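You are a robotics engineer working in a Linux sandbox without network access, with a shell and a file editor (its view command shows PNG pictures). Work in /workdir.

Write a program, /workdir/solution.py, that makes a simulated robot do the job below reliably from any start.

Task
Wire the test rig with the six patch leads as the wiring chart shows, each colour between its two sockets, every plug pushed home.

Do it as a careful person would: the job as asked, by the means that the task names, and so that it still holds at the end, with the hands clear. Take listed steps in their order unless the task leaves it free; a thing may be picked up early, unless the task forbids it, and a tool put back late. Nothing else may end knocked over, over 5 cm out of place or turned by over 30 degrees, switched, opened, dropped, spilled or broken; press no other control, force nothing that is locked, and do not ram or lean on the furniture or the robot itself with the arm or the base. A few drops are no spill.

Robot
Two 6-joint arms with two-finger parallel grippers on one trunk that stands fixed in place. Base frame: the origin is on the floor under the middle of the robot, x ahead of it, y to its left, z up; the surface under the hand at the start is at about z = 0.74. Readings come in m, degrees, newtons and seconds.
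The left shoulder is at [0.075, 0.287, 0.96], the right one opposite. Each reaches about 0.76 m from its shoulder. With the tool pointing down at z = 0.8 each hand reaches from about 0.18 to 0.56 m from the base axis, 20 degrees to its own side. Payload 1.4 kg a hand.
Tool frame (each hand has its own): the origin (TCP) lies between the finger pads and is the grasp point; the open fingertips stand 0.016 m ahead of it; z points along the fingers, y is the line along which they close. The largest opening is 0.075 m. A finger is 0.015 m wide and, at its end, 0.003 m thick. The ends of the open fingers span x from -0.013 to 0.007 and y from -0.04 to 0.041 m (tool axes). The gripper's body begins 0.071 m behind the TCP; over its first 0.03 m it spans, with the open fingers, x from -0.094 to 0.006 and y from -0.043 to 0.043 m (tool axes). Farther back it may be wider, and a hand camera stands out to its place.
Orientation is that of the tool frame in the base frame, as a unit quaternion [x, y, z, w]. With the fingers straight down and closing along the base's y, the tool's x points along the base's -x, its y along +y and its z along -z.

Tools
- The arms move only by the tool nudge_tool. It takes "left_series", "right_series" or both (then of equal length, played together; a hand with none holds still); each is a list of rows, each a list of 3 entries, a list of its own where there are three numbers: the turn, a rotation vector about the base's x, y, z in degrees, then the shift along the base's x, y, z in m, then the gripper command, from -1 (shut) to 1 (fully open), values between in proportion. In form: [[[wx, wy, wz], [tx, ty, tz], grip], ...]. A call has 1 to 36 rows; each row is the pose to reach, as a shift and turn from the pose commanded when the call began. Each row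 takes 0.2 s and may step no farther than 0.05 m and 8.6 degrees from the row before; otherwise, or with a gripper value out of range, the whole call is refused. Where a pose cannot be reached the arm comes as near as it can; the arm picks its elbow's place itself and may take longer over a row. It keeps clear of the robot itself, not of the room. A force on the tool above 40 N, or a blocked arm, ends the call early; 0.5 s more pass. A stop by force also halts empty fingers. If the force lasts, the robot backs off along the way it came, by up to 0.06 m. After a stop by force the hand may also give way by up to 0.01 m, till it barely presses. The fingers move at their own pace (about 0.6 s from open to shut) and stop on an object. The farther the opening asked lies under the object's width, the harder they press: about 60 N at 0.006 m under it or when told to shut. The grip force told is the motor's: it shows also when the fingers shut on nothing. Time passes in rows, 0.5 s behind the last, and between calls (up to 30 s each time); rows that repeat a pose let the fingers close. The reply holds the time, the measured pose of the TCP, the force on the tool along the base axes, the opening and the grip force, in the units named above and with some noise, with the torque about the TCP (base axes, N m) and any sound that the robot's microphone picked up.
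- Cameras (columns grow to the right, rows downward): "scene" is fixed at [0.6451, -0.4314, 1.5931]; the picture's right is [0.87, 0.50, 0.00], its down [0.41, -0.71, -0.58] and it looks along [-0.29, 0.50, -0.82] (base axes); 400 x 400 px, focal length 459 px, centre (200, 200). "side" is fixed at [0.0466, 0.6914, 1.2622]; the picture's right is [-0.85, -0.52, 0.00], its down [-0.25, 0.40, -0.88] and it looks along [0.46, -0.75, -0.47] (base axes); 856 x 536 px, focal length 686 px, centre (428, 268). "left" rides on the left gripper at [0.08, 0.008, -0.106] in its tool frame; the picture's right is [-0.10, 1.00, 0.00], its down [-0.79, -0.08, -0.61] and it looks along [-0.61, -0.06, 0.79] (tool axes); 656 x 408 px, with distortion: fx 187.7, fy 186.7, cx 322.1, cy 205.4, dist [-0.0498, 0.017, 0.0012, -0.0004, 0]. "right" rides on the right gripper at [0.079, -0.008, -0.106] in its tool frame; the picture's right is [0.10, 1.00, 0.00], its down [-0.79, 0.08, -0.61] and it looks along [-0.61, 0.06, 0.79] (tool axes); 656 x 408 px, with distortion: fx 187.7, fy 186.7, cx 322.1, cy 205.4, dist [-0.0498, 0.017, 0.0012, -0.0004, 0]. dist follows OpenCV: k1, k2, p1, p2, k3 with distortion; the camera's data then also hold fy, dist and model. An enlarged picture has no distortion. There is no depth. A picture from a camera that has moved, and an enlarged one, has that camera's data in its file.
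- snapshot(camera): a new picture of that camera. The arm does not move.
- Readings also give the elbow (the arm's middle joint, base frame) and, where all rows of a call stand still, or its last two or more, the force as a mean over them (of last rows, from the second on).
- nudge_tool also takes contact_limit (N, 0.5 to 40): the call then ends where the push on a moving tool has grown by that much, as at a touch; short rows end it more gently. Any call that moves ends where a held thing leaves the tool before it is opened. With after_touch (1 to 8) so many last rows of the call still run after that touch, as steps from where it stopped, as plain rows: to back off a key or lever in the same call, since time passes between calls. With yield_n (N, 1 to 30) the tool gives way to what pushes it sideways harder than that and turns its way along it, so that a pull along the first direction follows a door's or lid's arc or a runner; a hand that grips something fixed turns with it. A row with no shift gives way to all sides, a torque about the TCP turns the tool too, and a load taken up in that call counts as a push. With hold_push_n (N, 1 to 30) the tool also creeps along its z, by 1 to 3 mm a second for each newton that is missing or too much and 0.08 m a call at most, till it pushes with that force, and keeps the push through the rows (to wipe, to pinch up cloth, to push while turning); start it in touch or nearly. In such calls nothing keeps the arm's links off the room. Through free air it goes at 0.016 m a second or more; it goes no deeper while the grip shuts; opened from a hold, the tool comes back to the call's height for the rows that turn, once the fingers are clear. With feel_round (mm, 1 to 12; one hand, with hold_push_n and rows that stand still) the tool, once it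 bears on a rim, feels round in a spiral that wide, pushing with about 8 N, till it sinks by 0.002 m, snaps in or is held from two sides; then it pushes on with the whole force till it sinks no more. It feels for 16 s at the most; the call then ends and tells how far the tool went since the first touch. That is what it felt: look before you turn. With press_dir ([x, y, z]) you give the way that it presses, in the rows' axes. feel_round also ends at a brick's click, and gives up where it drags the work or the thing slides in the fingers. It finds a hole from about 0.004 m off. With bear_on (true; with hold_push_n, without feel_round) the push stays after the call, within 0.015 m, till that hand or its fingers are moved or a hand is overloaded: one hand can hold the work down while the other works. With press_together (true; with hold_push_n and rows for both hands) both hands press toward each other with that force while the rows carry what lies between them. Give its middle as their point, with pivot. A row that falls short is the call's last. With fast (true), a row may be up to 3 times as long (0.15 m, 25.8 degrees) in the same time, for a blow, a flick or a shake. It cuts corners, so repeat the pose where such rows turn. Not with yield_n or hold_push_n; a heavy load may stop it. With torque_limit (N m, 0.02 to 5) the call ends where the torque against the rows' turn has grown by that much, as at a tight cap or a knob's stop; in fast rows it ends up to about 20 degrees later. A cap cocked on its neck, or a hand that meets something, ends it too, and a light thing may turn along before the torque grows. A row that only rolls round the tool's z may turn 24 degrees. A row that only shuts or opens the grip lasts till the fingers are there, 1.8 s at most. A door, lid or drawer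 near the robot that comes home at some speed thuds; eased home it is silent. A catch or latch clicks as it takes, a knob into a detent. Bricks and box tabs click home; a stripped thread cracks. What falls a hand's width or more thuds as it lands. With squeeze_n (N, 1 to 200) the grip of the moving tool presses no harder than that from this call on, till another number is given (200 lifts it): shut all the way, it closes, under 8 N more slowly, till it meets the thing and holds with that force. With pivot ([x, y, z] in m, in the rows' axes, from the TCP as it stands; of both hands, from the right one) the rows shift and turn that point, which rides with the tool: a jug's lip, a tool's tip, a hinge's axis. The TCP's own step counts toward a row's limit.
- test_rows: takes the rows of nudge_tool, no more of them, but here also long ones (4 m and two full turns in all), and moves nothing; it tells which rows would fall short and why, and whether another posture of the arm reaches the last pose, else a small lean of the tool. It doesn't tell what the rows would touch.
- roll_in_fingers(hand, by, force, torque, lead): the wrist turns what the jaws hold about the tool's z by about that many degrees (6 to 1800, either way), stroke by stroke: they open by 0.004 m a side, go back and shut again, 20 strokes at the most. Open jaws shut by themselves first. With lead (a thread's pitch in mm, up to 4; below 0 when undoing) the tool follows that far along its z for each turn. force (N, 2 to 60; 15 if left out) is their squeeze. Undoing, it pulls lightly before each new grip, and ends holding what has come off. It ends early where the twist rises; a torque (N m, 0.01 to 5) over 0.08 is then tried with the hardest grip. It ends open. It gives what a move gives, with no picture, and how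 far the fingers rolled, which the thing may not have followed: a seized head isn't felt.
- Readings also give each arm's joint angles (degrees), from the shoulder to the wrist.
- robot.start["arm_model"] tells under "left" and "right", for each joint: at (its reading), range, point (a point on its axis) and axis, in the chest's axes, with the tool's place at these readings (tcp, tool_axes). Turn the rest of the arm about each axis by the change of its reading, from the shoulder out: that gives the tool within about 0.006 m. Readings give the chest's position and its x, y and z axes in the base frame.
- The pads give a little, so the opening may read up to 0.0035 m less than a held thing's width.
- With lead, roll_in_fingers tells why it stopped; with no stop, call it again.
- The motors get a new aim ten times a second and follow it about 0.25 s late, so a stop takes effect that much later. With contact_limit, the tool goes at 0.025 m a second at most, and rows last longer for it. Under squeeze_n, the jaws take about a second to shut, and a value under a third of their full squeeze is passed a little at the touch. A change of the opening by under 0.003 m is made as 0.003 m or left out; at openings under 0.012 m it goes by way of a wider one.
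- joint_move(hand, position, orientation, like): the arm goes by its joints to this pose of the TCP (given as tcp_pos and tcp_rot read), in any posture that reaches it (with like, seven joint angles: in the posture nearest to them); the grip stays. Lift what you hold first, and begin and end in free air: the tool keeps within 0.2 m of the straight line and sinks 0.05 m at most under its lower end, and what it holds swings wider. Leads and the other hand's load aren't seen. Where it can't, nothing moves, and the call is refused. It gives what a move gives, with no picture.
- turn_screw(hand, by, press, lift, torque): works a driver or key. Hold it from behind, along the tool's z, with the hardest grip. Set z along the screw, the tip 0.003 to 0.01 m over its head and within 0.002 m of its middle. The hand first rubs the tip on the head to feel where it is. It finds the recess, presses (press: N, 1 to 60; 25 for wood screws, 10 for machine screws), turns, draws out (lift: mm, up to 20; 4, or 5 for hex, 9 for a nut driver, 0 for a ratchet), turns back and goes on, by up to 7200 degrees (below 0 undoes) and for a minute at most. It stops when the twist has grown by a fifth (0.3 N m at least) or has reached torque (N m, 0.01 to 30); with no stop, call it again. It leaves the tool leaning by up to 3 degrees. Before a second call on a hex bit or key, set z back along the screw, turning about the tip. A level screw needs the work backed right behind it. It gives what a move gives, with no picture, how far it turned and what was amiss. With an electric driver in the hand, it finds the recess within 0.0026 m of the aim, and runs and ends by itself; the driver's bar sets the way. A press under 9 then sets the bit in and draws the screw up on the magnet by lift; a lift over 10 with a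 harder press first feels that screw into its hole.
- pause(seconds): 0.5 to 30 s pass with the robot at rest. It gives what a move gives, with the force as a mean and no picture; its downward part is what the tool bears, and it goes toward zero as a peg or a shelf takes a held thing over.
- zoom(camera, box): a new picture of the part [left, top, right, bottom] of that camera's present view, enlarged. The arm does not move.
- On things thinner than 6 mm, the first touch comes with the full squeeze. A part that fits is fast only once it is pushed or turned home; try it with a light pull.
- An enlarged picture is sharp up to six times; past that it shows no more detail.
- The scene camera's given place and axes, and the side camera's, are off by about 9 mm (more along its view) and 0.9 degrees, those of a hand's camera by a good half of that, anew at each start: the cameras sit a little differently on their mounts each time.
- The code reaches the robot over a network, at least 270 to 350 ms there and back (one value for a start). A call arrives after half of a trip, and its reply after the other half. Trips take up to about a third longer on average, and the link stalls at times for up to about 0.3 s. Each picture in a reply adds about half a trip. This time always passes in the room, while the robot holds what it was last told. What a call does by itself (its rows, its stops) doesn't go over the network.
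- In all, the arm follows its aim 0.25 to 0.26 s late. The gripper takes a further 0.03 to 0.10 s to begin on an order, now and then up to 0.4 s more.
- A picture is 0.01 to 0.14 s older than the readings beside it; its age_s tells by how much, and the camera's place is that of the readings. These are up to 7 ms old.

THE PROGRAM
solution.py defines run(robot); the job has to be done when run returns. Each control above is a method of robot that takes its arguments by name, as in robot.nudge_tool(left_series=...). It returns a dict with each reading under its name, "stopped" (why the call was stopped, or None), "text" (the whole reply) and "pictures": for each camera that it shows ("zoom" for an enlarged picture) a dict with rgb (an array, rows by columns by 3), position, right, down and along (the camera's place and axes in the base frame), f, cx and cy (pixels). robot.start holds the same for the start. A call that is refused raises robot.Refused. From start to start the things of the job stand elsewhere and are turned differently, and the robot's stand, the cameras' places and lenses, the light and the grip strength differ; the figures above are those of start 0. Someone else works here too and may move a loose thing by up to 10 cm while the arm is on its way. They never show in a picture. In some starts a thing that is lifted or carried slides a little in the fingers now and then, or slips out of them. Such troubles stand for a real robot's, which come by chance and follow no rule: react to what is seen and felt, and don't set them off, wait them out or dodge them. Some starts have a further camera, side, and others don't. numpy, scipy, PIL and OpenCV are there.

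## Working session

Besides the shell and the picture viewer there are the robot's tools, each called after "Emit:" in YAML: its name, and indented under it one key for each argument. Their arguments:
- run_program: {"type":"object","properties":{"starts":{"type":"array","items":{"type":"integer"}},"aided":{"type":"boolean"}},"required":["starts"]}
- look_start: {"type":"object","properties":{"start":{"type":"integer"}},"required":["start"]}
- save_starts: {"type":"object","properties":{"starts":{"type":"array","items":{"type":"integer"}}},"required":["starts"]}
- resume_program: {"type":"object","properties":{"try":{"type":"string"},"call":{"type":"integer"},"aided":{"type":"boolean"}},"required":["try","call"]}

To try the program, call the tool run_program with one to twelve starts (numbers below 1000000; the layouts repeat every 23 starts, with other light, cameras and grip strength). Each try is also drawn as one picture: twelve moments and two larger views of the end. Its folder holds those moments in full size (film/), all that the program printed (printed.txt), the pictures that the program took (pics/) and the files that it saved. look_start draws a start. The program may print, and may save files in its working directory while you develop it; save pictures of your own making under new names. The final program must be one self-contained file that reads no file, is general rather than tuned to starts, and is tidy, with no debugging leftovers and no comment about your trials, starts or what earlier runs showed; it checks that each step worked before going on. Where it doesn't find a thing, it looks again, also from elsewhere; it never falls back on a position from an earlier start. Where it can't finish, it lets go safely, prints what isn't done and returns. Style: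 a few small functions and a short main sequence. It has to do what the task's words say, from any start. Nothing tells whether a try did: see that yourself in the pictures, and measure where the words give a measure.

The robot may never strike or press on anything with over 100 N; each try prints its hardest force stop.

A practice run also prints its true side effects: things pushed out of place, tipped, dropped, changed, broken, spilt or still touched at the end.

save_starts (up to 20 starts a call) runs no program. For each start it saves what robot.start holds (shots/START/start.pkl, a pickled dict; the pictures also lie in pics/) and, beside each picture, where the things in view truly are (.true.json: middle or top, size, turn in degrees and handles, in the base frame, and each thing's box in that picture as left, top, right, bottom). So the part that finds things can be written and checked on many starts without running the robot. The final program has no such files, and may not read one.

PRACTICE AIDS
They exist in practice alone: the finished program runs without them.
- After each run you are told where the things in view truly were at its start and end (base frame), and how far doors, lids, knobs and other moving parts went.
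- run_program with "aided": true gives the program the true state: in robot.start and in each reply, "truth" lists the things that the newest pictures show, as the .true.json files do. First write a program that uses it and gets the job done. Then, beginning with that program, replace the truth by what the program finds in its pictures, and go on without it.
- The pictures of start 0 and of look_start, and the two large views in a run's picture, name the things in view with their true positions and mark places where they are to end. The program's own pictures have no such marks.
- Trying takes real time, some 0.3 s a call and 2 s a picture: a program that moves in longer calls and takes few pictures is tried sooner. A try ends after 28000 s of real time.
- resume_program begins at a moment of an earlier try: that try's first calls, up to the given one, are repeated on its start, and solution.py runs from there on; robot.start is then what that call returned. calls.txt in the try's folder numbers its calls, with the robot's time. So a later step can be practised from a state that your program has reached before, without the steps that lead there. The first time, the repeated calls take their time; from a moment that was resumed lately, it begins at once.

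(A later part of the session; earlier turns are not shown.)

```bash
cd /workdir; cat dev/p1.py
```

```text
import contextlib
import functools
import itertools
import re

import cv2
import numpy as np
from scipy.optimize import least_squares
from scipy.spatial.transform import Rotation

X, Y, Z = np.eye(3)
SIDE = {"left": 1, "right": -1}
OTHER = {"left": "right", "right": "left"}

# The arms: link lengths, the TCP as seen from the wrist, joint ranges and the joints' dead bands.
UPPER_ARM, FOREARM, WRIST, ELBOW_BEND = 0.264, 0.2523, 0.074, 13.77
LINKS = (0 * X, 0.02 * X, UPPER_ARM * Z, FOREARM * Z, WRIST * Z, 0 * X)
HINGES = (Z, Y, Y, Y, -X, Z)
TOOL = np.array([0.044, 0.0, 0.1663])
JOINT_MIN = np.array([-148, -88, 25, -88, -88, -118])
JOINT_MAX = np.array([148, 118, 168, 88, 88, 118])
DEAD_BAND = np.array([0.25, 0.68, 0.48, 0.45, 0.4, 0.35])
BACKLASH = np.array([0.15, 0.05, 0.01, 0.03, 0.05, 0.045])
GEAR_GIVE = np.array([0.0, 0.045, 0.04, 0.53, 0.87, 0.0])
MOTOR_GIVE = np.degrees(1 / np.array([80, 80, 80, 10, 10, 10]))

# The points of a hand and its wrist that can meet the trunk, and at two heights the x at which they do.
OUTER_POINTS = np.array([(0.09, 0.0, -0.115), (-0.08, 0.0, -0.085), (-0.04, 0.036, -0.085), (-0.04, -0.036, -0.085),
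                         -TOOL, -TOOL - WRIST * Z, 0 * Z])
TRUNK_FRONT = ((0.87, 0.92), (0.175, 0.14))

# A hand: its openings; a finger's slanted edge (x) and thickness at places along the tool's z; and points
# on the fingers, the gripper's body and the camera.
FULL_OPENING, OPEN, SHUT = 0.075, 0.022, 0.0
FINGER = np.array([(0.0165, -0.003, 0.003), (0.0, -0.02, 0.006), (-0.02, -0.044, 0.015), (-0.055, -0.094, 0.034)])
HAND_POINTS = np.array([(x, side * (OPEN / 2 + thick), z) for z, back, thick in [*FINGER, *(FINGER[1:] + FINGER[:-1]) / 2]
                        for x in (0.006, back / 2, back) for side in (1, -1)]
                       + [(x, y, z) for x, z in ((-0.094, -0.1), (0.06, -0.09), (0.11, -0.1)) for y in (-0.03, 0.03)])

# What is unknown of an arm, with its usual size: joint zeros (degrees), the shift (mm) and turn
# (degrees) of the camera on its mount, and the shift and tilt of the arm's base.
ERROR_SPREAD = np.array([1.5, 0.6, 0.6, 1.5, 2.0, 1.5] + [4.0] * 3 + [0.35] * 3 + [0.7, 2.0, 0.7] + [0.4, 1.0, 0.01])

# The rig: its sockets in the plane of the box tops, x away from the robot and y to the left.
SOCKETS = {
    "supply +": (0.064, 0.178), "supply -": (0.064, 0.142), "monitor video": (0.064, 0.056),
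    "speaker left": (0.064, -0.030), "speaker right": (0.064, -0.074),
    "ammeter in": (0.0, 0.178), "ammeter out": (0.0, 0.142), "5 V": (0.0, 0.078), "0 V": (0.0, 0.039),
    "video": (0.0, 0.0), "right": (0.0, -0.039), "left": (0.0, -0.078),
}
SOCKET_POINTS = np.array([(x, y, 0.0) for x, y in SOCKETS.values()])
RIG_MIDDLE = np.array([0.032, 0.05, 0.0])
RIG_HEIGHT, RIG_HALF, CHART_FOOT, STANDING_PLUG = 0.036, np.array([0.075, 0.15, 0.0]), 0.15, 0.046
TABLE_GUESS = 0.74
GREY_PATCH = np.array([[(x, y, 0.0) for y in (-0.058, -0.02, 0.02, 0.058)] for x in (-0.006, 0.0, 0.006, 0.012)])
GREY_PATCH_COLOUR = np.array([0.53, 0.54, 0.58])


# ---------------------------------------------------------------- geometry

def dot(a, b):
    return np.sum(a * b, axis=-1)


def distance(a, b):
    return np.linalg.norm(a - b, axis=-1)


def unit(v):
    return np.asarray(v, float) / np.linalg.norm(v, axis=-1, keepdims=True)


def heading(degrees):
    return np.multiply.outer(np.cos(np.radians(degrees)), X) + np.multiply.outer(np.sin(np.radians(degrees)), Y)


def turn(degrees):
    return Rotation.from_rotvec(degrees, degrees=True).as_matrix()


def turn_between(start, end):
    return Rotation.from_matrix(end @ start.T).as_rotvec(degrees=True)


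def axes(x, z):
    return np.stack([x, np.cross(z, x), z], axis=-1)


def leaning(yaw, lean):
    """Tool axes with the camera's side toward yaw, the fingers tipped from straight down toward it by lean."""
    c, s = np.cos(np.radians(lean))[..., None], np.sin(np.radians(lean))[..., None]
    return axes(c * heading(yaw) + s * Z, s * heading(yaw) - c * Z)


def arm_base(hand):
    return np.array([0.06, 0.3 * SIDE[hand], 0.96])


def inverse_kinematics(hand, place, rot):
    wrist, along, across = place - rot @ TOOL - arm_base(hand), rot[..., 2], rot[..., 0]
    swing = np.arctan2(wrist[..., 1], wrist[..., 0])
    out, side = heading(np.degrees(swing)), heading(np.degrees(swing) + 90)
    pitch = np.arctan2(dot(along, out), -along[..., 2]) - np.pi / 2
    u, v = dot(wrist, out) - 0.02 - WRIST * np.cos(pitch), wrist[..., 2] - WRIST * np.sin(pitch)
    bend = np.arccos(np.clip((u * u + v * v - UPPER_ARM ** 2 - FOREARM ** 2) / (2 * UPPER_ARM * FOREARM), -1, 1))
    rise = np.arctan2(v, u) + np.arctan2(FOREARM * np.sin(bend), UPPER_ARM + FOREARM * np.cos(bend))
    unrolled = np.sin(pitch)[..., None] * out - np.cos(pitch)[..., None] * Z
    roll = np.arctan2(dot(np.cross(unrolled, across), along), dot(unrolled, across))
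    angles = [swing, np.pi / 2 - rise, bend, rise - bend - pitch, np.arcsin(dot(along, side).clip(-1, 1)), roll]
    return np.degrees(np.stack(angles, -1)) + [0, 0, ELBOW_BEND, -ELBOW_BEND, 0, 0]


def chain(hand, joints):
    """The tool's place and axes, and each joint's place and axis, for one or many sets of joint angles."""
    angles = joints - np.array([0, 0, ELBOW_BEND, -ELBOW_BEND, 0, 0])
    place, rot, points, hinges = arm_base(hand) + 0 * angles[..., :3], np.eye(3), [], []
    for j, (link, hinge) in enumerate(zip(LINKS, HINGES)):
        place = place + rot @ link
        rot = rot @ turn(angles[..., j, None] * hinge)
        points.append(place)
        hinges.append(rot @ hinge)
    return place + rot @ TOOL, rot, np.stack(points, -2), np.stack(hinges, -2)


def forward_kinematics(hand, joints):
    return chain(hand, joints)[:2]


def levers(hand, joints, point, force):
    """The torque about each joint of a force at a point."""
    points, hinges = chain(hand, joints)[2:]
    return dot(np.cross(point[..., None, :] - points, force), hinges)


def sag(hand, joints):
    """How far each joint gives under the arm's own weight, beyond what it reads."""
    place, rot, points, hinges = chain(hand, joints)
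    masses = ((1.3, points[..., 1:3, :].mean(axis=-2), 1), (1.0, points[..., 2:4, :].mean(axis=-2), 2),
              (0.45, points[..., 3, :], 2), (0.4, points[..., 4, :], 3), (0.9, place + rot @ [-0.04, 0.0, -0.09], 5))
    return GEAR_GIVE * sum(dot(np.cross(middle[..., None, :] - points, -9.8 * mass * Z), hinges) * (np.arange(6) <= last)
                           for mass, middle, last in masses)


def joint_margin(hand, place, rot):
    joints = inverse_kinematics(hand, place, rot)
    return np.minimum(joints - JOINT_MIN, JOINT_MAX - joints).min(axis=-1)


def choices(*ranges):
    """All combinations of the ranges' values, as one array for each range."""
    return [each.ravel() for each in np.meshgrid(*ranges)]


def carried(points, place, rot):
    """Points given in the tool's axes, in the base frame, for one or many poses of the tool."""
    return place[..., None, :] + points @ np.swapaxes(rot, -1, -2)


class View:
    """A picture with the place and axes of the camera that took it."""

    def __init__(self, picture, place=None, rot=None):
        self.picture, self.rgb, self.focal, self.fingers = picture, picture["rgb"], picture["f"], []
        self.centre = np.array([picture["cx"], picture["cy"]]) - 0.5
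        self.place = np.asarray(picture["position"]) if place is None else place
        self.rot = np.column_stack([picture["right"], picture["down"], picture["along"]]) if rot is None else rot

    def pixels(self, points):
        local = (points - self.place) @ self.rot
        return self.centre + self.focal * local[..., :2] / np.maximum(local[..., 2:], 1e-3)

    def relative(self, place, rot):
        """This view in the axes of a tool at this pose."""
        view = View(self.picture, (self.place - place) @ rot, rot.T @ self.rot)
        view.fingers = self.fingers
        return view

    def at_level(self, points, level):
        """Where the lines of sight through the points reach this height."""
        rays = points - self.place
        return self.place + rays * (level - self.place[2]) / rays[..., 2:]

    def sample(self, image, points, beyond=np.nan):
        at = self.pixels(points).astype(np.float32)
        return cv2.remap(image, at[..., 0], at[..., 1], cv2.INTER_LINEAR, borderValue=(beyond,) * 3)


def grid(middle, half_x, half_y, step, rot=np.eye(3)):
    xs, ys = (np.arange(-round(h / step), round(h / step) + 1) * step for h in (half_x, half_y))
    return middle + xs[:, None, None] * rot[:, 0] + ys[None, :, None] * rot[:, 1]


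# ---------------------------------------------------------------- finding the rig

def ring_match(view, points, step):
    """How much the picture looks like a socket's white ring at each point of a level grid."""
    radius = np.linalg.norm(grid(np.zeros(3), 0.009, 0.009, step), axis=2)
    ring = cv2.GaussianBlur(((radius > 0.0032) & (radius < 0.007)).astype(np.float32), (0, 0), 0.7)
    grey = view.sample(view.rgb, points, 0).min(axis=2).astype(np.float32)
    return np.pad(cv2.matchTemplate(grey, ring, cv2.TM_CCOEFF_NORMED), len(ring) // 2)


def match_pattern(found):
    """Pairs (socket, found ring) of the largest set of rings that lies like the rig's sockets."""
    rings, sockets, best = found @ [1, 1j, 0], SOCKET_POINTS @ [1, 1j, 0], []
    for i, j in itertools.combinations(range(len(sockets)), 2):
        if abs(sockets[j] - sockets[i]) < 0.1:
            continue
        scale = (rings[None] - rings[:, None]) / (sockets[j] - sockets[i])
        for a, b in np.argwhere(abs(scale - 1) < 0.45):
            gaps = abs((rings[a] + scale[a, b] * (sockets - sockets[i]))[:, None] - rings)
            pairs = [(k, gap.argmin()) for k, gap in enumerate(gaps) if gap.min() < 0.007]
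            best = max(best, pairs, key=len)
    return best


def resect(view, points, pixels):
    """The view moved to where it shows the points at these pixels."""
    def moved(change):
        return View(view.picture, view.place + change[:3], turn(change[3:] * 100) @ view.rot)
    return moved(least_squares(lambda change: (moved(change).pixels(points) - pixels).ravel(), np.zeros(6),
                               loss="soft_l1", f_scale=0.1).x)


def ring_middle(view, near, rot=np.eye(3)):
    """The exact middle of the socket's ring near this point, and how well it matches."""
    step = 0.00025
    points = grid(near, 0.013, 0.013, step, rot)
    match = ring_match(view, points, step)
    i, j = np.clip(np.unravel_index(match.argmax(), match.shape), 1, len(match) - 2)
    shift = [0.5 * (a - c) / min(a + c - 2 * b, -1e-6) for a, b, c in (match[i - 1:i + 2, j], match[i, j - 1:j + 2])]
    return points[i, j] + step * rot[:, :2] @ shift, match[i, j]


def view_in_rig(view, near):
    """The view with its place and axes in the rig's own frame, or None if too few sockets show."""
    points = grid(near, 0.2, 0.32, 0.001)
    match = ring_match(view, points, 0.001)
    found = points[(match == cv2.dilate(match, np.ones((11, 11)))) & (match > 0.6)]
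    pairs = match_pattern(found)
    if len(pairs) < 8:
        return None
    sockets, rings = SOCKET_POINTS[[k for k, _ in pairs]], found[[k for _, k in pairs]]
    inside = View(view.picture, view.place - rings.mean(axis=0) + sockets.mean(axis=0), view.rot)
    inside = resect(inside, sockets, view.pixels(rings))
    middles, matches = map(np.array, zip(*(ring_middle(inside, socket) for socket in sockets)))
    clear = matches > 0.87
    if clear.sum() < 6 or np.ptp(sockets[clear, 0]) == 0:
        return None
    return resect(inside, sockets[clear], inside.pixels(middles[clear]))


# ---------------------------------------------------------------- the robot

class Arm:
    """One arm: what was last commanded and read, and the errors between its readings and its true pose."""

    def __init__(self, name, start):
        self.name, self.lens = name, start["pictures"][name]
        self.reading, self.slack, self.errors = None, np.zeros(6), np.zeros(len(ERROR_SPREAD))
        self.casts, self.plug = [], None
        self.read(start)
        self.command, self.opening = self.reading, self.width
        place, rot = forward_kinematics(name, self.reading)
        camera = View(self.lens)
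        self.mount = rot.T @ (camera.place - place), rot.T @ camera.rot

    def read(self, reply):
        rot = Rotation.from_quat(reply[self.name + "_tcp_rot"]).as_matrix()
        reading = inverse_kinematics(self.name, np.array(reply[self.name + "_tcp_pos"]), rot)
        if self.reading is not None:
            self.slack = np.clip(self.slack + (reading - self.reading) / BACKLASH.clip(0.1), -1, 1)
        self.reading, self.width = reading, reply[self.name + "_grip_width"]

    def loaded(self, reading):
        return reading + sag(self.name, reading) - BACKLASH * self.slack

    def tool(self, joints, errors):
        place, rot = forward_kinematics(self.name, joints + errors[:6])
        base, tilt = arm_base(self.name), turn(errors[15:])
        return base + errors[12:15] / 1000 + (place - base) @ tilt.T, tilt @ rot

    def camera(self, joints, errors):
        place, rot = self.tool(joints, errors)
        return place + rot @ (self.mount[0] + errors[6:9] / 1000), rot @ turn(errors[9:12]) @ self.mount[1]

    def pose(self):
        return self.tool(self.loaded(self.reading), self.errors)

    def pose_at(self, readings):
        return self.tool(readings + sag(self.name, readings), self.errors)

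    def joints_for(self, place, rot):
        """The readings at which the tool truly has this pose."""
        base, tilt = arm_base(self.name), turn(self.errors[15:])
        joints = inverse_kinematics(self.name, base + (place - base - self.errors[12:15] / 1000) @ tilt, tilt.T @ rot)
        return joints - self.errors[:6] - sag(self.name, joints - self.errors[:6])

    def margin(self, place, rot):
        """How many degrees the joints are from their ends, or the hand from the trunk, at this pose."""
        joints = inverse_kinematics(self.name, place, rot) - self.errors[:6]
        points = carried(OUTER_POINTS, place, rot)
        from_trunk = (points[..., 0] - np.interp(points[..., 2], *TRUNK_FRONT)).min(axis=-1)
        return np.minimum(np.minimum(joints - JOINT_MIN, JOINT_MAX - joints).min(axis=-1), 400 * from_trunk)

    def route(self, place, rot, count, detour=0 * Z):
        """Poses along a line to this pose, bulging by the detour, with the wrist turning as its joints allow."""
        parts = 1 - np.linspace(1, 0, count + 1)[1:, None] ** 1.35
        start, bulge = self.pose()[0], np.minimum(1, 4 * np.minimum(parts, 1 - parts))
        rots = self.pose_at(self.reading + parts * (self.joints_for(place, rot) - self.reading))[1]
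        return start + parts * (place - start) + bulge * detour, rots

    def commands(self, places, rots):
        """Joint commands for these poses that lead the joints by as much as their friction holds them back."""
        band, way = DEAD_BAND + BACKLASH, self.joints_for(places, rots)
        at = self.reading - BACKLASH * self.slack
        lead = np.clip(self.command - at, -1.5 * band, 1.5 * band)
        strain, limits, path = self.command - at - lead, (np.minimum(lead, -band), np.maximum(lead, band)), []
        for k, joints in enumerate(way):
            lead, at = np.clip(lead + 5 * (joints - at), *limits), joints
            path.append(joints + lead + strain * max(0, 1 - 2 * (k + 1) / len(way)))
        return path

    def finger_parts(self):
        """The corners of blocks that make up the fingers."""
        inner = self.width / 2 - 0.0003
        return carried(np.array([[(x, side * y, z) for z, back, thick in FINGER[k:k + 2] for x in (0.006, back)
                                  for y in (inner, inner + thick)] for side in (1, -1) for k in range(3)]), *self.pose())

    def view(self, picture):
        """The picture with the camera's true pose; the camera's given pose serves as a new reading."""
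        camera = View(picture)
        rot = camera.rot @ self.mount[1].T
        self.reading = inverse_kinematics(self.name, camera.place - rot @ self.mount[0], rot)
        return View(picture, *self.camera(self.loaded(self.reading), self.errors))

    def holds(self):
        """Whether the fingers are shut on a plug's body."""
        return self.opening == SHUT and 0.008 < self.width < 0.0135

    def row(self, joints, opening):
        (start, start_rot), (place, rot) = (forward_kinematics(self.name, q) for q in (self.command, joints))
        return [turn_between(start_rot, rot).tolist(), (place - start).tolist(), 2 * opening / FULL_OPENING - 1]

    def allowed(self, path):
        joints = np.array([self.command] + path)
        places, rots = forward_kinematics(self.name, joints)
        turns = np.degrees(Rotation.from_matrix(rots[1:] @ np.swapaxes(rots[:-1], 1, 2)).magnitude())
        return distance(places[1:], places[:-1]).max() < 0.048 and turns.max() < 8.4 and abs(np.diff(joints, axis=0)).max() < 14


class Bench:
    """The robot at the bench: moves, pictures, and the rig's place."""

    def __init__(self, robot):
        self.robot, self.reply, self.sounds = robot, robot.start, []
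        self.arms = {name: Arm(name, robot.start) for name in SIDE}
        self.sightings, self.rig, self.wired, self.lying = [], None, {}, {}
        self.setbacks, self.dice = 0, np.random.default_rng(0)

    def variety(self, count=None):
        """Something to add to the costs of choices, so that after a setback they come out differently."""
        return 0.15 * min(self.setbacks, 3) * self.dice.random(count)

    def play(self, paths):
        """Runs the arms through lists of joint commands of equal length; tells whether they got through."""
        count = len(next(iter(paths.values())))
        for first in range(0, count, 36):
            parts = {self.arms[name]: path[first:first + 36] for name, path in paths.items()}
            series = {arm.name + "_series": [arm.row(q, arm.opening) for q in part] for arm, part in parts.items()}
            before = {arm: (arm.command, arm.reading) for arm in parts}  #D
            self.call(self.robot.nudge_tool, **series)
            for arm, part in parts.items(): PLAYS.append((arm.name, *before[arm], np.array(part), arm.reading, self.reply[arm.name + "_force"], self.reply[arm.name + "_ft_torque"], bool(notes(self.reply))))  #D
            for arm, part in parts.items():
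                arm.command = part[-1]
            if self.reply["stopped"] or "out of reach" in self.reply["text"]:
                for name in paths:
                    self.rest(name)
                return False
        return True

    def call(self, tool, **arguments):
        """Uses one of the robot's tools and takes in its readings."""
        self.reply = tool(**arguments)
        self.sounds += re.findall(r"\b(?:snap|pop)\b", self.reply["text"])
        if notes(self.reply) or self.reply["stopped"]: log("NOTE", self.reply["time"], self.reply["stopped"], notes(self.reply))  #D
        for arm in self.arms.values():
            arm.read(self.reply)

    def snapped(self):
        """How many plugs are home, going by the sounds heard."""
        return self.sounds.count("snap") - self.sounds.count("pop")

    def rest(self, name):
        """Commands an arm to stay where it is, so that its command is known again."""
        arm = self.arms[name]
        arm.command = arm.reading
        with contextlib.suppress(self.robot.Refused):
            self.call(self.robot.joint_move, hand=name, position=self.reply[name + "_tcp_pos"],
                      orientation=self.reply[name + "_tcp_rot"])

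    def follow(self, routes, least=2):
        """Runs the arms along routes, which give a wanted number of poses, in at least so many rows."""
        for count in range(least, 100):
            paths = {name: self.arms[name].commands(*route(count)) for name, route in routes.items()}
            if all(self.arms[name].allowed(path) for name, path in paths.items()):
                return self.play(paths)
        log("NO ROUTE")  #D
        return False

    def move(self, name, pose, step=0.03):
        """Takes a hand straight to a pose."""
        arm = self.arms[name]
        return self.follow({name: functools.partial(arm.route, *pose)}, int(distance(arm.pose()[0], pose[0]) / step) + 2)

    def shift(self, name, offset, step=0.03):
        place, rot = self.arms[name].pose()
        return self.move(name, (place + offset, rot), step)

    def settle(self, name, pose, within=0.0015):
        """Moves a hand to a pose and corrects it till it is there; tells how far off it stays."""
        for _ in range(3):
            self.move(name, pose, 0.012)
            error = distance(*(carried(0.025 * Z, *each) for each in (pose, self.arms[name].pose())))
            if error < within:
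                break
        return error

    def travel(self, **goals):
        """Takes the named hands to their poses by ways that keep clear of the things on the bench."""
        def cost(arm, route):
            poses = route(14)
            return (np.mean(np.maximum(0.07 - self.clearance(*poses), 0) ** 2) * 100
                    + max(3 - arm.margin(*poses).min(), 0) + 0.03 * np.linalg.norm(route.keywords["detour"]))

        return self.follow({name: min((functools.partial(self.arms[name].route, *goal, detour=up * Z - back * X)
                                       for up in (0, 0.03, 0.06, 0.1) for back in (0, 0.04, 0.08, -0.04)),
                                      key=functools.partial(cost, self.arms[name]))
                            for name, goal in goals.items()})

    def bring(self, name, pose):
        """Takes a hand to a pose, with the other one out of its way."""
        other = OTHER[name]
        if distance(self.arms[other].pose()[0], parked(other)[0]) > 0.03:
            self.travel(**{other: parked(other)})
        return self.travel(**{name: pose})

    def strain(self, name, places, rots, margin=12, gap=0.03):
        """0 for poses with this margin at the joints and this gap round the hand; 1 or more for those with none."""
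        return (np.maximum(1 - self.arms[name].margin(places, rots) / margin, 0) ** 2
                + np.maximum(1 - self.clearance(places, rots) / gap, 0) ** 2)

    def clearance(self, places, rots):
        """How far a hand at these poses stays from the boxes, the standing plugs, the chart and the table."""
        points = self.to_rig(carried(HAND_POINTS, places, rots))
        height = points[..., 2] + RIG_HEIGHT
        beside = np.maximum(abs(points - RIG_MIDDLE) - RIG_HALF, 0) * [1, 1, 0]
        gaps = [height + 0.02, CHART_FOOT + 0.25 * height - points[..., 0],
                np.linalg.norm(beside + points.clip(0) * Z, axis=-1)]
        for socket in self.wired:
            gaps.append(distance(points, [*SOCKETS[socket], 0] + points.clip(0, STANDING_PLUG) * Z) - 0.007)
        return np.min(gaps, axis=(0, -1))

    def grip(self, name, opening):
        arm = self.arms[name]
        arm.opening = opening
        self.play({name: [arm.command] * 2})
        return arm.width

    def look(self, name, point, half):
        """An enlarged picture from a hand's camera, reaching this far to each side of the point."""
        arm = self.arms[name]
        whole = View(arm.lens, *arm.camera(arm.loaded(arm.reading), arm.errors))
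        size = np.array(whole.rgb.shape[1::-1])
        reach = np.clip(whole.focal * half / max((point - whole.place) @ whole.rot[:, 2], 0.05), 34, size[1] / 2)
        middle = np.clip(whole.pixels(point), reach, size - reach)
        box = np.round([*(middle - reach), *(middle + reach)]).astype(int).tolist()
        picture = self.robot.zoom(camera=name, box=box)["pictures"]["zoom"]
        if arm.casts:
            picture["rgb"] = (picture["rgb"] / np.median(arm.casts, axis=0)).astype(np.float32)
        view = arm.view(picture)
        view.fingers = [cv2.convexHull(view.pixels(corners).round().astype(np.int32))
                        for each in self.arms.values() for corners in each.finger_parts()
                        if ((corners - view.place) @ view.rot[:, 2]).min() > 0.02]
        return view

    def from_rig(self, points):
        return points @ turn(self.rig[3] * Z).T + self.rig[:3]

    def to_rig(self, points):
        return (points - self.rig[:3]) @ turn(self.rig[3] * Z)

    def socket(self, name):
        return self.from_rig(np.array([*SOCKETS[name], 0.0]))

    def on_table(self, point):
        """The point at the height of a lying plug's axis."""
        return np.array([point[0], point[1], self.rig[2] - RIG_HEIGHT + PLUG_RADIUS])

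    def sight_rig(self, name, near, half):
        view = view_in_rig(self.look(name, near, half), near)
        if view is None:
            return False
        arm = self.arms[name]
        joints = arm.loaded(arm.reading)
        self.sightings.append((arm, joints, view.place, view.rot))
        grey = np.median(view.sample(view.rgb, GREY_PATCH, 0), axis=(0, 1)) / GREY_PATCH_COLOUR
        arm.casts.append(grey / grey[1] * (np.median(arm.casts, axis=0) if arm.casts else 1))
        if self.rig is None:
            place, rot = arm.camera(joints, arm.errors)
            yaw = turn_between(view.rot, rot)[2]
            self.rig = np.r_[place - rot @ view.rot.T @ view.place, yaw]
        return True

    def calibrate(self):
        """Fits the rig's place and both arms' errors to all sightings of the rig."""
        seen = {arm: [np.array(column) for column in zip(*(s[1:] for s in self.sightings if s[0] is arm))]
                for arm in self.arms.values()}

        def misfit(values):
            rig_rot, parts = turn(values[3] * Z), []
            for (arm, columns), errors in zip(seen.items(), values[4:].reshape(2, -1)):
                parts.append(errors / ERROR_SPREAD)
                if columns:
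                    joints, seen_place, seen_rot = columns
                    place, rot = arm.camera(joints, errors)
                    gap = place + 0.13 * rot[..., 2] - (seen_place + 0.13 * seen_rot[..., 2]) @ rig_rot.T - values[:3]
                    twist = Rotation.from_matrix(rot @ np.swapaxes(rig_rot @ seen_rot, 1, 2)).as_rotvec(degrees=True)
                    parts += [np.arcsinh(gap.ravel() / 0.0008) * 2, np.arcsinh(twist.ravel() / 0.14) * 2]
            return np.concatenate(parts + [[(values[2] - TABLE_GUESS - RIG_HEIGHT) / 0.002]])

        fit = least_squares(misfit, np.concatenate([self.rig] + [arm.errors for arm in seen]), method="lm")
        self.rig = fit.x[:4]
        for arm, errors in zip(seen, fit.x[4:].reshape(2, -1)):
            arm.errors = errors
        return np.sqrt(np.mean(fit.fun ** 2))


def parked(name):
    return np.array([0.3, 0.32 * SIDE[name], 0.98]), leaning(180, 0)


def looking_at(point, rot, away):
    """The tool's pose that has the point in its camera's view, clear of the fingers."""
    return point - rot @ (np.array([0.08, 0.0, -0.106]) + away * unit([-0.25, 0.0, 0.97])), rot


def survey_poses(arm, point, count):
    """Poses that see the point from postures as unlike each other as can be."""
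    poses = []
    for yaw, lean, tilt, away in itertools.product(range(0, 360, 15), range(-45, 31, 15), (-22, 0, 22), (0.24, 0.31)):
        place, rot = looking_at(point, leaning(yaw, lean) @ turn(tilt * X), away)
        corners = carried(HAND_POINTS, place, rot)
        if joint_margin(arm.name, place, rot) > 6 and corners[:, 2].min() > 0.85 and corners[:, 0].max() < point[0] + 0.1:
            poses.append((place, rot))
    joints, chosen = np.array([arm.joints_for(*pose) for pose in poses]), [arm.reading]
    for _ in range(count):
        gaps = np.linalg.norm((joints[:, None] - chosen) * [1.5, 1, 1, 1, 1, 0.6], axis=2)
        chosen.append(joints[gaps.min(axis=1).argmax()])
    chosen = sorted(chosen[1:], key=lambda q: q[5] * SIDE[arm.name])
    return [arm.pose_at(q) for q in chosen]


def survey_rig(bench):
    """Finds the rig, then looks at it from several sides with each hand to learn the arms' errors."""
    near = np.array([0.48, 0.03, TABLE_GUESS + RIG_HEIGHT])
    for name, side in SIDE.items():
        bench.arms[name].opening = SHUT
        bench.move(OTHER[name], parked(OTHER[name]), 0.04)
        bench.move(name, looking_at(near, leaning(180 - side * 20, -20), 0.34), 0.04)
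        if bench.sight_rig(name, near, 0.22):
            near = bench.from_rig(RIG_MIDDLE)
        for pose in survey_poses(bench.arms[name], near, 7):
            bench.move(name, pose, 0.04)
            bench.sight_rig(name, near, 0.14)
    return bench.calibrate()
```

```bash
cd /workdir; cat dev/p2.py; cat dev/p4.py; cat dev/dbg.py; cat dev/mk.sh; cat dev/ed.py
```

```text
# ---------------------------------------------------------------- seeing plugs

# A plug: its pin, and its radius at distances behind the body's front, up to where the cable leaves it.
PIN_LENGTH, PLUG_RADIUS, BODY_LENGTH = 0.016, 0.0059, 0.03
PROFILE = np.array([[0.0, PLUG_RADIUS], [0.027, PLUG_RADIUS], [0.031, 0.0033], [0.037, 0.0022], [0.046, 0.002]])

# Places (mm behind the body's front and beside its axis) that tell a plug's rear from its front, with their weights.
TAIL = np.array([(33, 0, 0.2), (36, 0, 0.2), (40, 0, 0.2), (45, 0, 0.2), (49, 0, 0.2), (36, 5, -0.15), (36, -5, -0.15),
                 (-5, 0, -0.15), (-10, 0, -0.15), (-19, 0, -0.2), (-23, 0, -0.2)]) * [0.001, 0.001, 1]

# The leads' colours: for hue (degrees), saturation and brightness (as a share of the table's), the values at
# which a pixel begins to count, counts fully, still counts fully, and counts no more.
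ANY, LIT = (-1000, -999, 999, 1000), (0.17, 0.33, 9, 10)
COLOURS = {
    "red": ((-30, -20, 8, 16), (0.4, 0.65, 2, 3), LIT),
    "orange": ((12, 18, 34, 40), (0.5, 0.78, 2, 3), LIT),
    "yellow": ((36, 42, 64, 72), (0.4, 0.7, 2, 3), LIT),
    "blue": ((195, 208, 245, 255), (0.35, 0.6, 2, 3), LIT),
    "white": (ANY, (-2, -1, 0.09, 0.2), (0.55, 1.0, 9, 10)),
    "black": (ANY, (-2, -1, 0.5, 0.8), (-2, -1, 0.33, 0.72)),
}
TABLE_COLOUR = ((25, 0.13, 70), (50, 0.35, 300))


def blurred_hsv(view):
    return cv2.cvtColor(cv2.GaussianBlur(np.float32(view.rgb), (0, 0), 0.8), cv2.COLOR_RGB2HSV)


def likeness(view, colour):
    """From 0 to 1, how much each pixel has this lead's colour; unknown where a finger is in the way."""
    hsv = blurred_hsv(view)
    table = np.median(np.r_[hsv[cv2.inRange(hsv, *TABLE_COLOUR) > 0, 2], [150] * 2000])
    channels = (hsv[..., 0] + 60) % 360 - 60, hsv[..., 1], hsv[..., 2] / table
    seen = np.float32(np.min([np.interp(c, ends, (0, 1, 1, 0)) for c, ends in zip(channels, COLOURS[colour])], axis=0))
    for finger in view.fingers:
        cv2.fillConvexPoly(seen, finger, np.nan)
    return seen


def plug_match(coloured, crowded, degrees, step):
    """At each point of a picture from above, how much it looks like a plug's middle with the pin toward this heading."""
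    points = grid(np.zeros(3), 0.04, 0.04, step)
    behind, aside = BODY_LENGTH / 2 - points @ heading(degrees), abs(points @ heading(degrees + 90))
    near = (behind > -0.024) & (behind < PROFILE[-1, 0]) & (aside < PLUG_RADIUS + 0.005)
    inside = (behind > 0) & (aside < np.interp(behind, *PROFILE.T) + 0.0003)
    shape = near * (inside - inside[near].mean()) / inside[near].std()
    mean, square, product, crowd = (cv2.filter2D(image, -1, np.float32(kernel / near.sum())) for image, kernel in (
        (coloured, near), (coloured ** 2, near), (coloured, shape), (crowded, near & ~inside)))
    return product / np.sqrt(square - mean * mean + 0.008) - crowd


def lying_plugs(view, colour, middle, half):
    """What looks like a plug lying on the table round this point, as (match, body's middle, pin's direction), best first."""
    step, angles = 0.0015, np.arange(0, 360, 10)
    points = grid(middle, half, half, step)
    seen = view.sample(likeness(view, colour), points)
    off_table = view.sample(np.float32(cv2.inRange(blurred_hsv(view), *TABLE_COLOUR) == 0), points)
    crowded = np.where(np.isnan(seen), 0.6, 0.25 * off_table)
    matches = np.array([plug_match(np.nan_to_num(seen), crowded, angle, step) for angle in angles])
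    best = matches.max(axis=0)
    peaks = np.argwhere((best == cv2.dilate(best, np.ones((13, 13)))) & (best > 0.5))
    return sorted(((best[i, j], points[i, j], heading(angles[matches[:, i, j].argmax()])) for i, j in peaks),
                  key=lambda found: -found[0])


def outline(fronts, ways, eye):
    """Points on the outline of a plug's body as seen from the eye, the last eight on its front, and their normals."""
    toward = unit(eye - fronts)
    aside, facing = unit(np.cross(ways, toward)), dot(ways, toward)[..., None]
    onward, outward = np.cross(toward, aside), -np.sign(facing) * np.cross(aside, ways)
    pairs = [(fronts - behind * ways + PLUG_RADIUS * side, side)
             for side in (aside, -aside) for behind in np.linspace(0.002, 0.025, 12)]
    pairs += [(fronts + PLUG_RADIUS * (np.cos(angle) * outward + np.sin(angle) * aside),
               unit(np.cos(angle) * onward + abs(facing) * np.sin(angle) * aside))
              for angle in np.radians([-50, -42, -34, -26, 26, 34, 42, 50])]
    return [np.stack(column, axis=-2) for column in zip(*pairs)]


def body_match(view, seen, fronts, ways):
    """For many guesses of a plug's pose, up to 1, how well the colour lies inside the outline and not outside."""
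    points, normals = outline(fronts, ways, view.place)
    inside, outside = (view.sample(seen, points + gap * normals) for gap in (-0.0013, 0.0013))
    match = np.nan_to_num(np.where(np.isnan(outside), np.minimum(2 * inside - 1, 0), 1.3 * inside - outside - 0.3))
    tail = view.sample(seen, fronts[:, None] - TAIL[:, :1] * ways[:, None] + TAIL[:, 1:2] * normals[:, :1])
    return 0.5 * match[:, :-8].mean(axis=1) + 0.25 * match[:, -8:].mean(axis=1) + 0.25 * np.nan_to_num(tail) @ TAIL[:, 2]


def edges(view, seen, points, normals, reach):
    """Planes through the camera and the colour's edge near each point, and how sharp each edge is."""
    offsets = np.arange(-reach - 0.0008, reach + 0.00081, 0.0001)
    rows = view.sample(seen, points[:, None] + offsets[:, None] * normals[:, None])
    drop = np.nan_to_num(np.lib.stride_tricks.sliding_window_view(rows, 17, axis=1) @ np.sign(np.arange(8, -9, -1)) / 8)
    found = points + offsets[8:-8][drop.argmax(axis=1), None] * normals
    rays = unit(found - view.place)
    return normals - rays * dot(normals, rays)[:, None], np.clip(3 * drop.max(axis=1) - 0.6, 0, 1)


def fit_plug(views, colour, fronts, ways, doubt, known):
    """The plug's front and direction that fit the views, how well it matches, and the share of its front's edge found.

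    It starts from the best of many guesses, each with its doubt; known(front, way) gives further misfits in mm."""
    seen = [likeness(view, colour) for view in views]

    def match(fronts, ways):
        return np.mean([body_match(view, image, fronts, ways) for view, image in zip(views, seen)], axis=0)

    best = np.argmax(match(fronts, ways) - doubt)
    front, way = fronts[best], ways[best]
    for reach in (0.0025, 0.0015, 0.001):
        found = [edges(view, image, *outline(front, way, view.place), reach) for view, image in zip(views, seen)]
        planes, sharp = map(np.array, zip(*found))

        def gaps(values):
            return 1000 * dot(planes, [outline(values[:3], unit(values[3:]), view.place)[0] - view.place for view in views])

        def misfit(values):
            return np.r_[(np.arcsinh(3 * gaps(values)) / 3 * sharp).ravel(), known(values[:3], unit(values[3:])),
                         20 * (values - np.r_[front, 0.03 * way])]

        values = least_squares(misfit, np.r_[front, 0.03 * way], method="lm", max_nfev=100).x
        front, way = values[:3], unit(values[3:])
    overlay(views, seen, front, way, colour)  #D
    return front, way, match(front[None], way[None])[0], ((abs(gaps(values)) < 0.6) & (sharp > 0.3))[:, -8:].mean()


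def rim_shown(view, colour, hole):
    """The share of a socket's near rim that shows as the thin white line round the foot of a plug that is home."""
    toward = np.degrees(np.arctan2(*(view.place - hole)[1::-1])) + np.arange(-84, 85, 12)
    middles, grey = grid(hole, 0.004, 0.004, 0.00025).reshape(-1, 1, 3), np.float32(view.rgb).min(axis=2)
    plug, rim, box = (view.sample(cv2.GaussianBlur(grey, (0, 0), 1), middles + radius * heading(toward), 0) + 10
                      for radius in (0.0052, 0.0065, 0.0079))
    return np.clip(10 * rim / np.maximum(box, plug * (colour != "white")) - 10.2, 0, 1).mean(axis=1).max()


# ---------------------------------------------------------------- the job

WIRING = {
    "yellow": ("video", "monitor video"), "black": ("0 V", "supply -"), "blue": ("right", "speaker right"),
    "white": ("left", "speaker left"), "orange": ("5 V", "ammeter out"), "red": ("ammeter in", "supply +"),
}


def hand_for(bench, colour):
    """The hand that best reaches both of a lead's sockets; the side on which the lead lies breaks a tie."""
    side = bench.lying.get(colour, (X,))[0][1]
    return min(SIDE, key=lambda name: max(stance(bench, name, socket)[0] for socket in WIRING[colour]) - 0.3 * side * SIDE[name])


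def landing(bench, name, colour):
    """Where a lead's free plug is to lie, and pointing which way, while the other one goes into the first socket."""
    socket, options = bench.on_table(bench.socket(WIRING[colour][0])), []
    for aside in (-0.12, -0.08, -0.04, 0.04, 0.08, 0.12):
        spot = before_rig(bench, socket[1] + aside)
        way = unit(spot - socket)
        options.append((hanging(bench, name, spot, way)[0] + best_grasp(bench, name, spot, way)[0] + bench.variety()
                        + 0.5 * crowding(bench, colour, spot) + 2 * abs(abs(aside) - 0.08), spot, way))
    return min(options, key=lambda option: option[0])[1:]


def take(bench, name, colour):
    """Gets a loose plug of this lead into the named hand, by way of the other one or a better place if need be."""
    anchored, y = colour in bench.wired.values(), bench.socket(WIRING[colour][0])[1]
    for _ in range(3):
        last = bench.lying.get(colour, table_spots(bench)[:1])[0]
        spots = [before_rig(bench, y + aside) for aside in (-0.13, 0.13)] if anchored else table_spots(bench)
        hand = fetch(bench, name, colour, [last] + sorted(spots, key=lambda spot: distance(spot, last)))
        usable = hand == name and regrippable(bench.arms[hand].plug[1])
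        if not anchored:
            away = Y * (SIDE[hand] if bench.arms[hand].pose()[0][1] * SIDE[hand] > y * SIDE[hand] else -SIDE[hand])
            lay_out(bench, hand, colour, before_rig(bench, y if usable else 0.0) + 0.1 * away, away)
        if usable:
            return
        lay_down(bench, hand, colour, name, y if anchored else 0.08 * SIDE[name])
    raise NoPlug("the plug cannot be taken in the right way")


def connect(bench, name, colour, socket):
    """Puts a loose plug of this colour into the socket."""
    _, degrees, yaw = stance(bench, name, socket)
    log('==', bench.reply['time'], colour, socket, name, _, degrees, yaw, bench.socket(socket))  #D
    take(bench, name, colour)
    regrip(bench, name, colour, end_on(degrees), bench.socket(WIRING[colour][0]) * [1, 1, 0] + [-0.15, 0, 0.88])
    if colour not in bench.wired.values():
        lay_out(bench, name, colour, *landing(bench, name, colour))
    plug_in(bench, name, colour, socket, yaw)
    scene(bench, bench.socket(socket) - 0.06 * X, 0.25); save(bench, socket)  #D


def lay_again(bench, name, colour):
    """Pulls a lead's one seated plug out, lays the lead out anew, and puts that plug back."""
    socket = next(socket for socket, each in bench.wired.items() if each == colour)
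    log('== again', bench.reply['time'], colour, socket)  #D
    del bench.wired[socket]
    yaw = take_standing(bench, name, socket)
    pull_out(bench, name, yaw, bench.socket(socket))
    require(bench.arms[name].holds(), "the plug was not pulled out")
    lay_out(bench, name, colour, *landing(bench, name, colour))
    plug_in(bench, name, colour, socket, yaw)


def let_go(bench, taker, colour):
    """After a setback: frees the hands, laying down what one of them holds."""
    holders = sorted((name for name, arm in bench.arms.items() if arm.holds()), key=lambda name: name != taker)[:1]
    for name, arm in bench.arms.items():
        if name not in holders:
            bench.grip(name, OPEN)
            bench.move(name, backed(arm.pose(), 0.04))
    for name in holders:
        bench.shift(name, 0.04 * Z, 0.01)
        lay_down(bench, name, colour, taker, bench.socket(WIRING[colour][0])[1])


def wire(bench, colour):
    """Connects a lead's two sockets, starting afresh after each setback."""
    name, stuck = hand_for(bench, colour), False
    for bench.setbacks in range(8):
        try:
            if stuck and colour in bench.wired.values():
                lay_again(bench, name, colour)
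            for socket in WIRING[colour]:
                if socket not in bench.wired:
                    connect(bench, name, colour, socket)
            bench.lying.pop(colour, None)
            return
        except Setback as setback:
            print(f"{colour} lead: {setback}")
            log('SETBACK', bench.reply['time'], setback); scene(bench, bench.from_rig(-0.08 * X), 0.3)  #D
            stuck = isinstance(setback, NoPlug)
            let_go(bench, name, colour)


def finish(bench):
    bench.travel(**{name: parked(name) for name in SIDE})
    scene(bench, bench.from_rig(RIG_MIDDLE), 0.2)  #D


import pickle, time
LOG=open('log.txt','w')
def log(*a):
    print(*[np.round(x,4).tolist() if isinstance(x,(np.ndarray,np.floating)) else x for x in a],file=LOG,flush=True)
def fixed(robot,cam,point,half):
    v=View(robot.start['pictures'][cam]) if cam in robot.start['pictures'] else View(robot.snapshot(camera=cam)['pictures'][cam])
    size=np.array(v.rgb.shape[1::-1]); r=np.clip(v.focal*half/((point-v.place)@v.rot[:,2]),20,size[1]/2); m=np.clip(v.pixels(point),r,size-r)
    return robot.zoom(camera=cam,box=np.round([*(m-r),*(m+r)]).astype(int).tolist())
def state(b,name,tag=''):
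    a=b.arms[name]; r=b.reply
    log(tag,r['time'],name,a.pose()[0],'F',r[name+'_force'],'T',r[name+'_ft_torque'],'w',a.width,r[name+'_grasp_force'],'cmd-q',(a.command-a.reading).round(2),r['stopped'] or '',[l for l in r['text'].split('\n') if not l.startswith(('left_','right_','chest','time','left joints','right joints'))] or '')
def keep(b,fn='bench.pkl'):
    pickle.dump(dict(rig=b.rig,arms={n:(a.errors,a.mount,a.command,a.opening,a.casts,a.plug) for n,a in b.arms.items()},sight=[(s[0].name,)+s[1:] for s in b.sightings]),open(fn,'wb'))
def restore(robot,fn):
    d=pickle.load(open(fn,'rb'))
    for n in ('left','right','side','scene'):
        robot.start.setdefault('pictures',{})[n]=robot.snapshot(camera=n)['pictures'][n]
    robot.start.update({k:v for k,v in robot.pause(seconds=0.5).items() if k!='pictures'})
    b=Bench(robot); b.rig=d['rig']; b.reply=robot.start
    for n,a in b.arms.items(): a.errors,a.mount,a.command,a.opening,a.casts,a.plug=(d['arms'][n]+(None,))[:6]
    b.sightings=[(b.arms[s[0]],)+s[1:] for s in d['sight']]
    return b
def true_plugs(reply,colour):
    out=[]
    for t in reply.get('truth',[]):
        if t['name']==colour+' plug':
            u=heading(t['yaw']-90); out.append((np.array(t['centre'])+0.009*u,u))
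    return out
def tr(b,colour,tag='',name=None,cam='side'):
    r=b.robot.snapshot(camera=cam)
    ts=[t for t in r.get('truth',[]) if t['name']==colour+' plug']
    log('  truth',tag,[(t['centre'],t['yaw'],t.get('tilt')) for t in ts], b.arms[name].pose()[0] if name else '', b.arms[name].width if name else '')
def level(b): return b.rig[2]-RIG_HEIGHT+PLUG_RADIUS
def qfind(b,name,colour,near,half=0.08,move=True):
    near=np.array([near[0],near[1],level(b)]); z=level(b)
    if move:
        poses=[looking_at(near,leaning(180+SIDE[name]*y,l),0.22) for y in (0,-30,30,-60) for l in (-10,-25,5)]
        b.move(**{name:max(poses,key=lambda p:min(joint_margin(name,*p),15))})
    v=b.look(name,near,half); out=[]
    for m,f,u in lying_plugs(v,colour,near,half):
        out.append(fit_plug([v],[likeness(v.rgb,colour)],f,u,lambda f,u:[3000*(f[2]-z),100*u[2]]))
    log('found',[(f.round(4).tolist(),u.round(2).tolist(),q) for f,u,q in out])
    return out
def watch(b,name,point,yaws=None,leans=(-45,-35,-55),dist=0.26):
    yaws=yaws or (110,100,120,90,130,140)
    for y in yaws:
        for l in leans:
            p=looking_at(point,leaning(180+SIDE[name]*(y-180),l),dist)
            if joint_margin(name,*p)>4 and above_things(*p,0.775):
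                b.move(**{name:p}); return True
    log('no watch pose')

SHOT=[0]
def overlay(views,seen,f,u,tag=''):
    ims=[]
    for v,sn in zip(views,seen):
        im=np.ascontiguousarray(np.clip(v.rgb*1.25,0,255).astype(np.uint8)[...,::-1])
        cs,_=cv2.findContours(np.isnan(sn).astype(np.uint8),cv2.RETR_EXTERNAL,cv2.CHAIN_APPROX_SIMPLE); cv2.drawContours(im,[c for c in cs if len(c)>8],-1,(255,0,255),1)
        if f is not None:
            for p in v.pixels(np.vstack([outline(f,u,v.place)[0],f+u*PIN_LENGTH,f-u*0.03])): cv2.circle(im,tuple(np.clip(np.round(p),-999,999).astype(int).tolist()),2,(0,255,0),-1)
        ims.append(im[:,122:534])
    SHOT[0]+=1; cv2.imwrite('o%03d_%s.jpg'%(SHOT[0],tag),np.hstack(ims)); dump('o%03d.pkl'%SHOT[0],views,f,u,dict(colour=tag))
TRUTH={}
def dump(fn,views,f=None,u=None,extra={}):
    pickle.dump(([(dict(v.picture,rgb=cv2.imencode('.jpg',np.clip(v.rgb*0.85,0,255).astype(np.uint8),[1,95])[1]),v.place,v.rot,v.fingers) for v in views],f,u,dict(extra,truth=TRUTH.get('last'))),open(fn,'wb'))
PLAYS=[]
def torques(b,name):
    a=b.arms[name]; p,R,pts,hs=chain(name,a.reading); F,T=np.array(b.reply[name+'_force']),np.array(b.reply[name+'_ft_torque'])
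    return dot(np.cross(p-pts,F)+T,hs)

def notes(r): return [l for l in r['text'].split('\n') if not l.startswith(('left_','right_','chest','time','left joints','right joints','stops so far'))]

def scene(b,point,half):
    v=View(b.robot.start['pictures']['scene']); size=np.array(v.rgb.shape[1::-1]); r=np.clip(v.focal*half/((point-v.place)@v.rot[:,2]),20,size[1]/2); m=np.clip(v.pixels(point),r,size-r)
    im=b.robot.zoom(camera='scene',box=np.round([*(m-r),*(m+r)]).astype(int).tolist())['pictures']['zoom']['rgb']
    SHOT[0]+=1; cv2.imwrite('o%03d_scene.jpg'%SHOT[0],im[...,::-1])
CALLS=[0]
class Counted:
    def __init__(s,r): s.r=r; s.start=r.start; s.Refused=r.Refused
    def __getattr__(s,n):
        f=getattr(s.r,n)
        def g(**k):
            CALLS[0]+=1; r=f(**k)
            if r.get('pictures'): TRUTH['last']=r.get('truth')
            return r
        return g
def save(b,tag):
    d={k:v for k,v in b.__dict__.items() if k!='robot'}; pickle.dump((d_plain(d),b.robot.start['pictures'],CALLS[0]),open(f'state_{CALLS[0]}.pkl','wb')); log('STATE',CALLS[0],tag)
def d_plain(d):
    d=dict(d); d['arms']={n:a.__dict__ for n,a in d['arms'].items()}; d['sightings']=[(s[0].name,)+s[1:] for s in d['sightings']]; return d
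def load(robot,fn):
    d,pics,CALLS[0]=pickle.load(open(fn,'rb')); robot.start['pictures']=pics
    b=Bench.__new__(Bench); arms={}
    for n,x in d['arms'].items(): arms[n]=Arm.__new__(Arm); arms[n].__dict__.update(x)
    b.__dict__.update(d); b.arms=arms; b.robot=robot; b.sightings=[(arms[s[0]],)+s[1:] for s in d['sightings']]
    return b
#!/bin/bash
cd /workdir; cat "$@" > solution.py; python3 -m py_compile solution.py
def edit(fn,*pairs):
    fn='/workdir/dev/'+fn; s=open(fn).read()
    for a,b in zip(pairs[::2],pairs[1::2]):
        assert s.count(a)==1,(s.count(a),a)
        s=s.replace(a,b)
    open(fn,'w').write(s)
def between(fn,start,end,new):
    fn='/workdir/dev/'+fn; s=open(fn).read()
    a=s.index(start); b=s.index(end,a) if end else len(s)
    open(fn,'w').write(s[:a]+new+s[b:])
```

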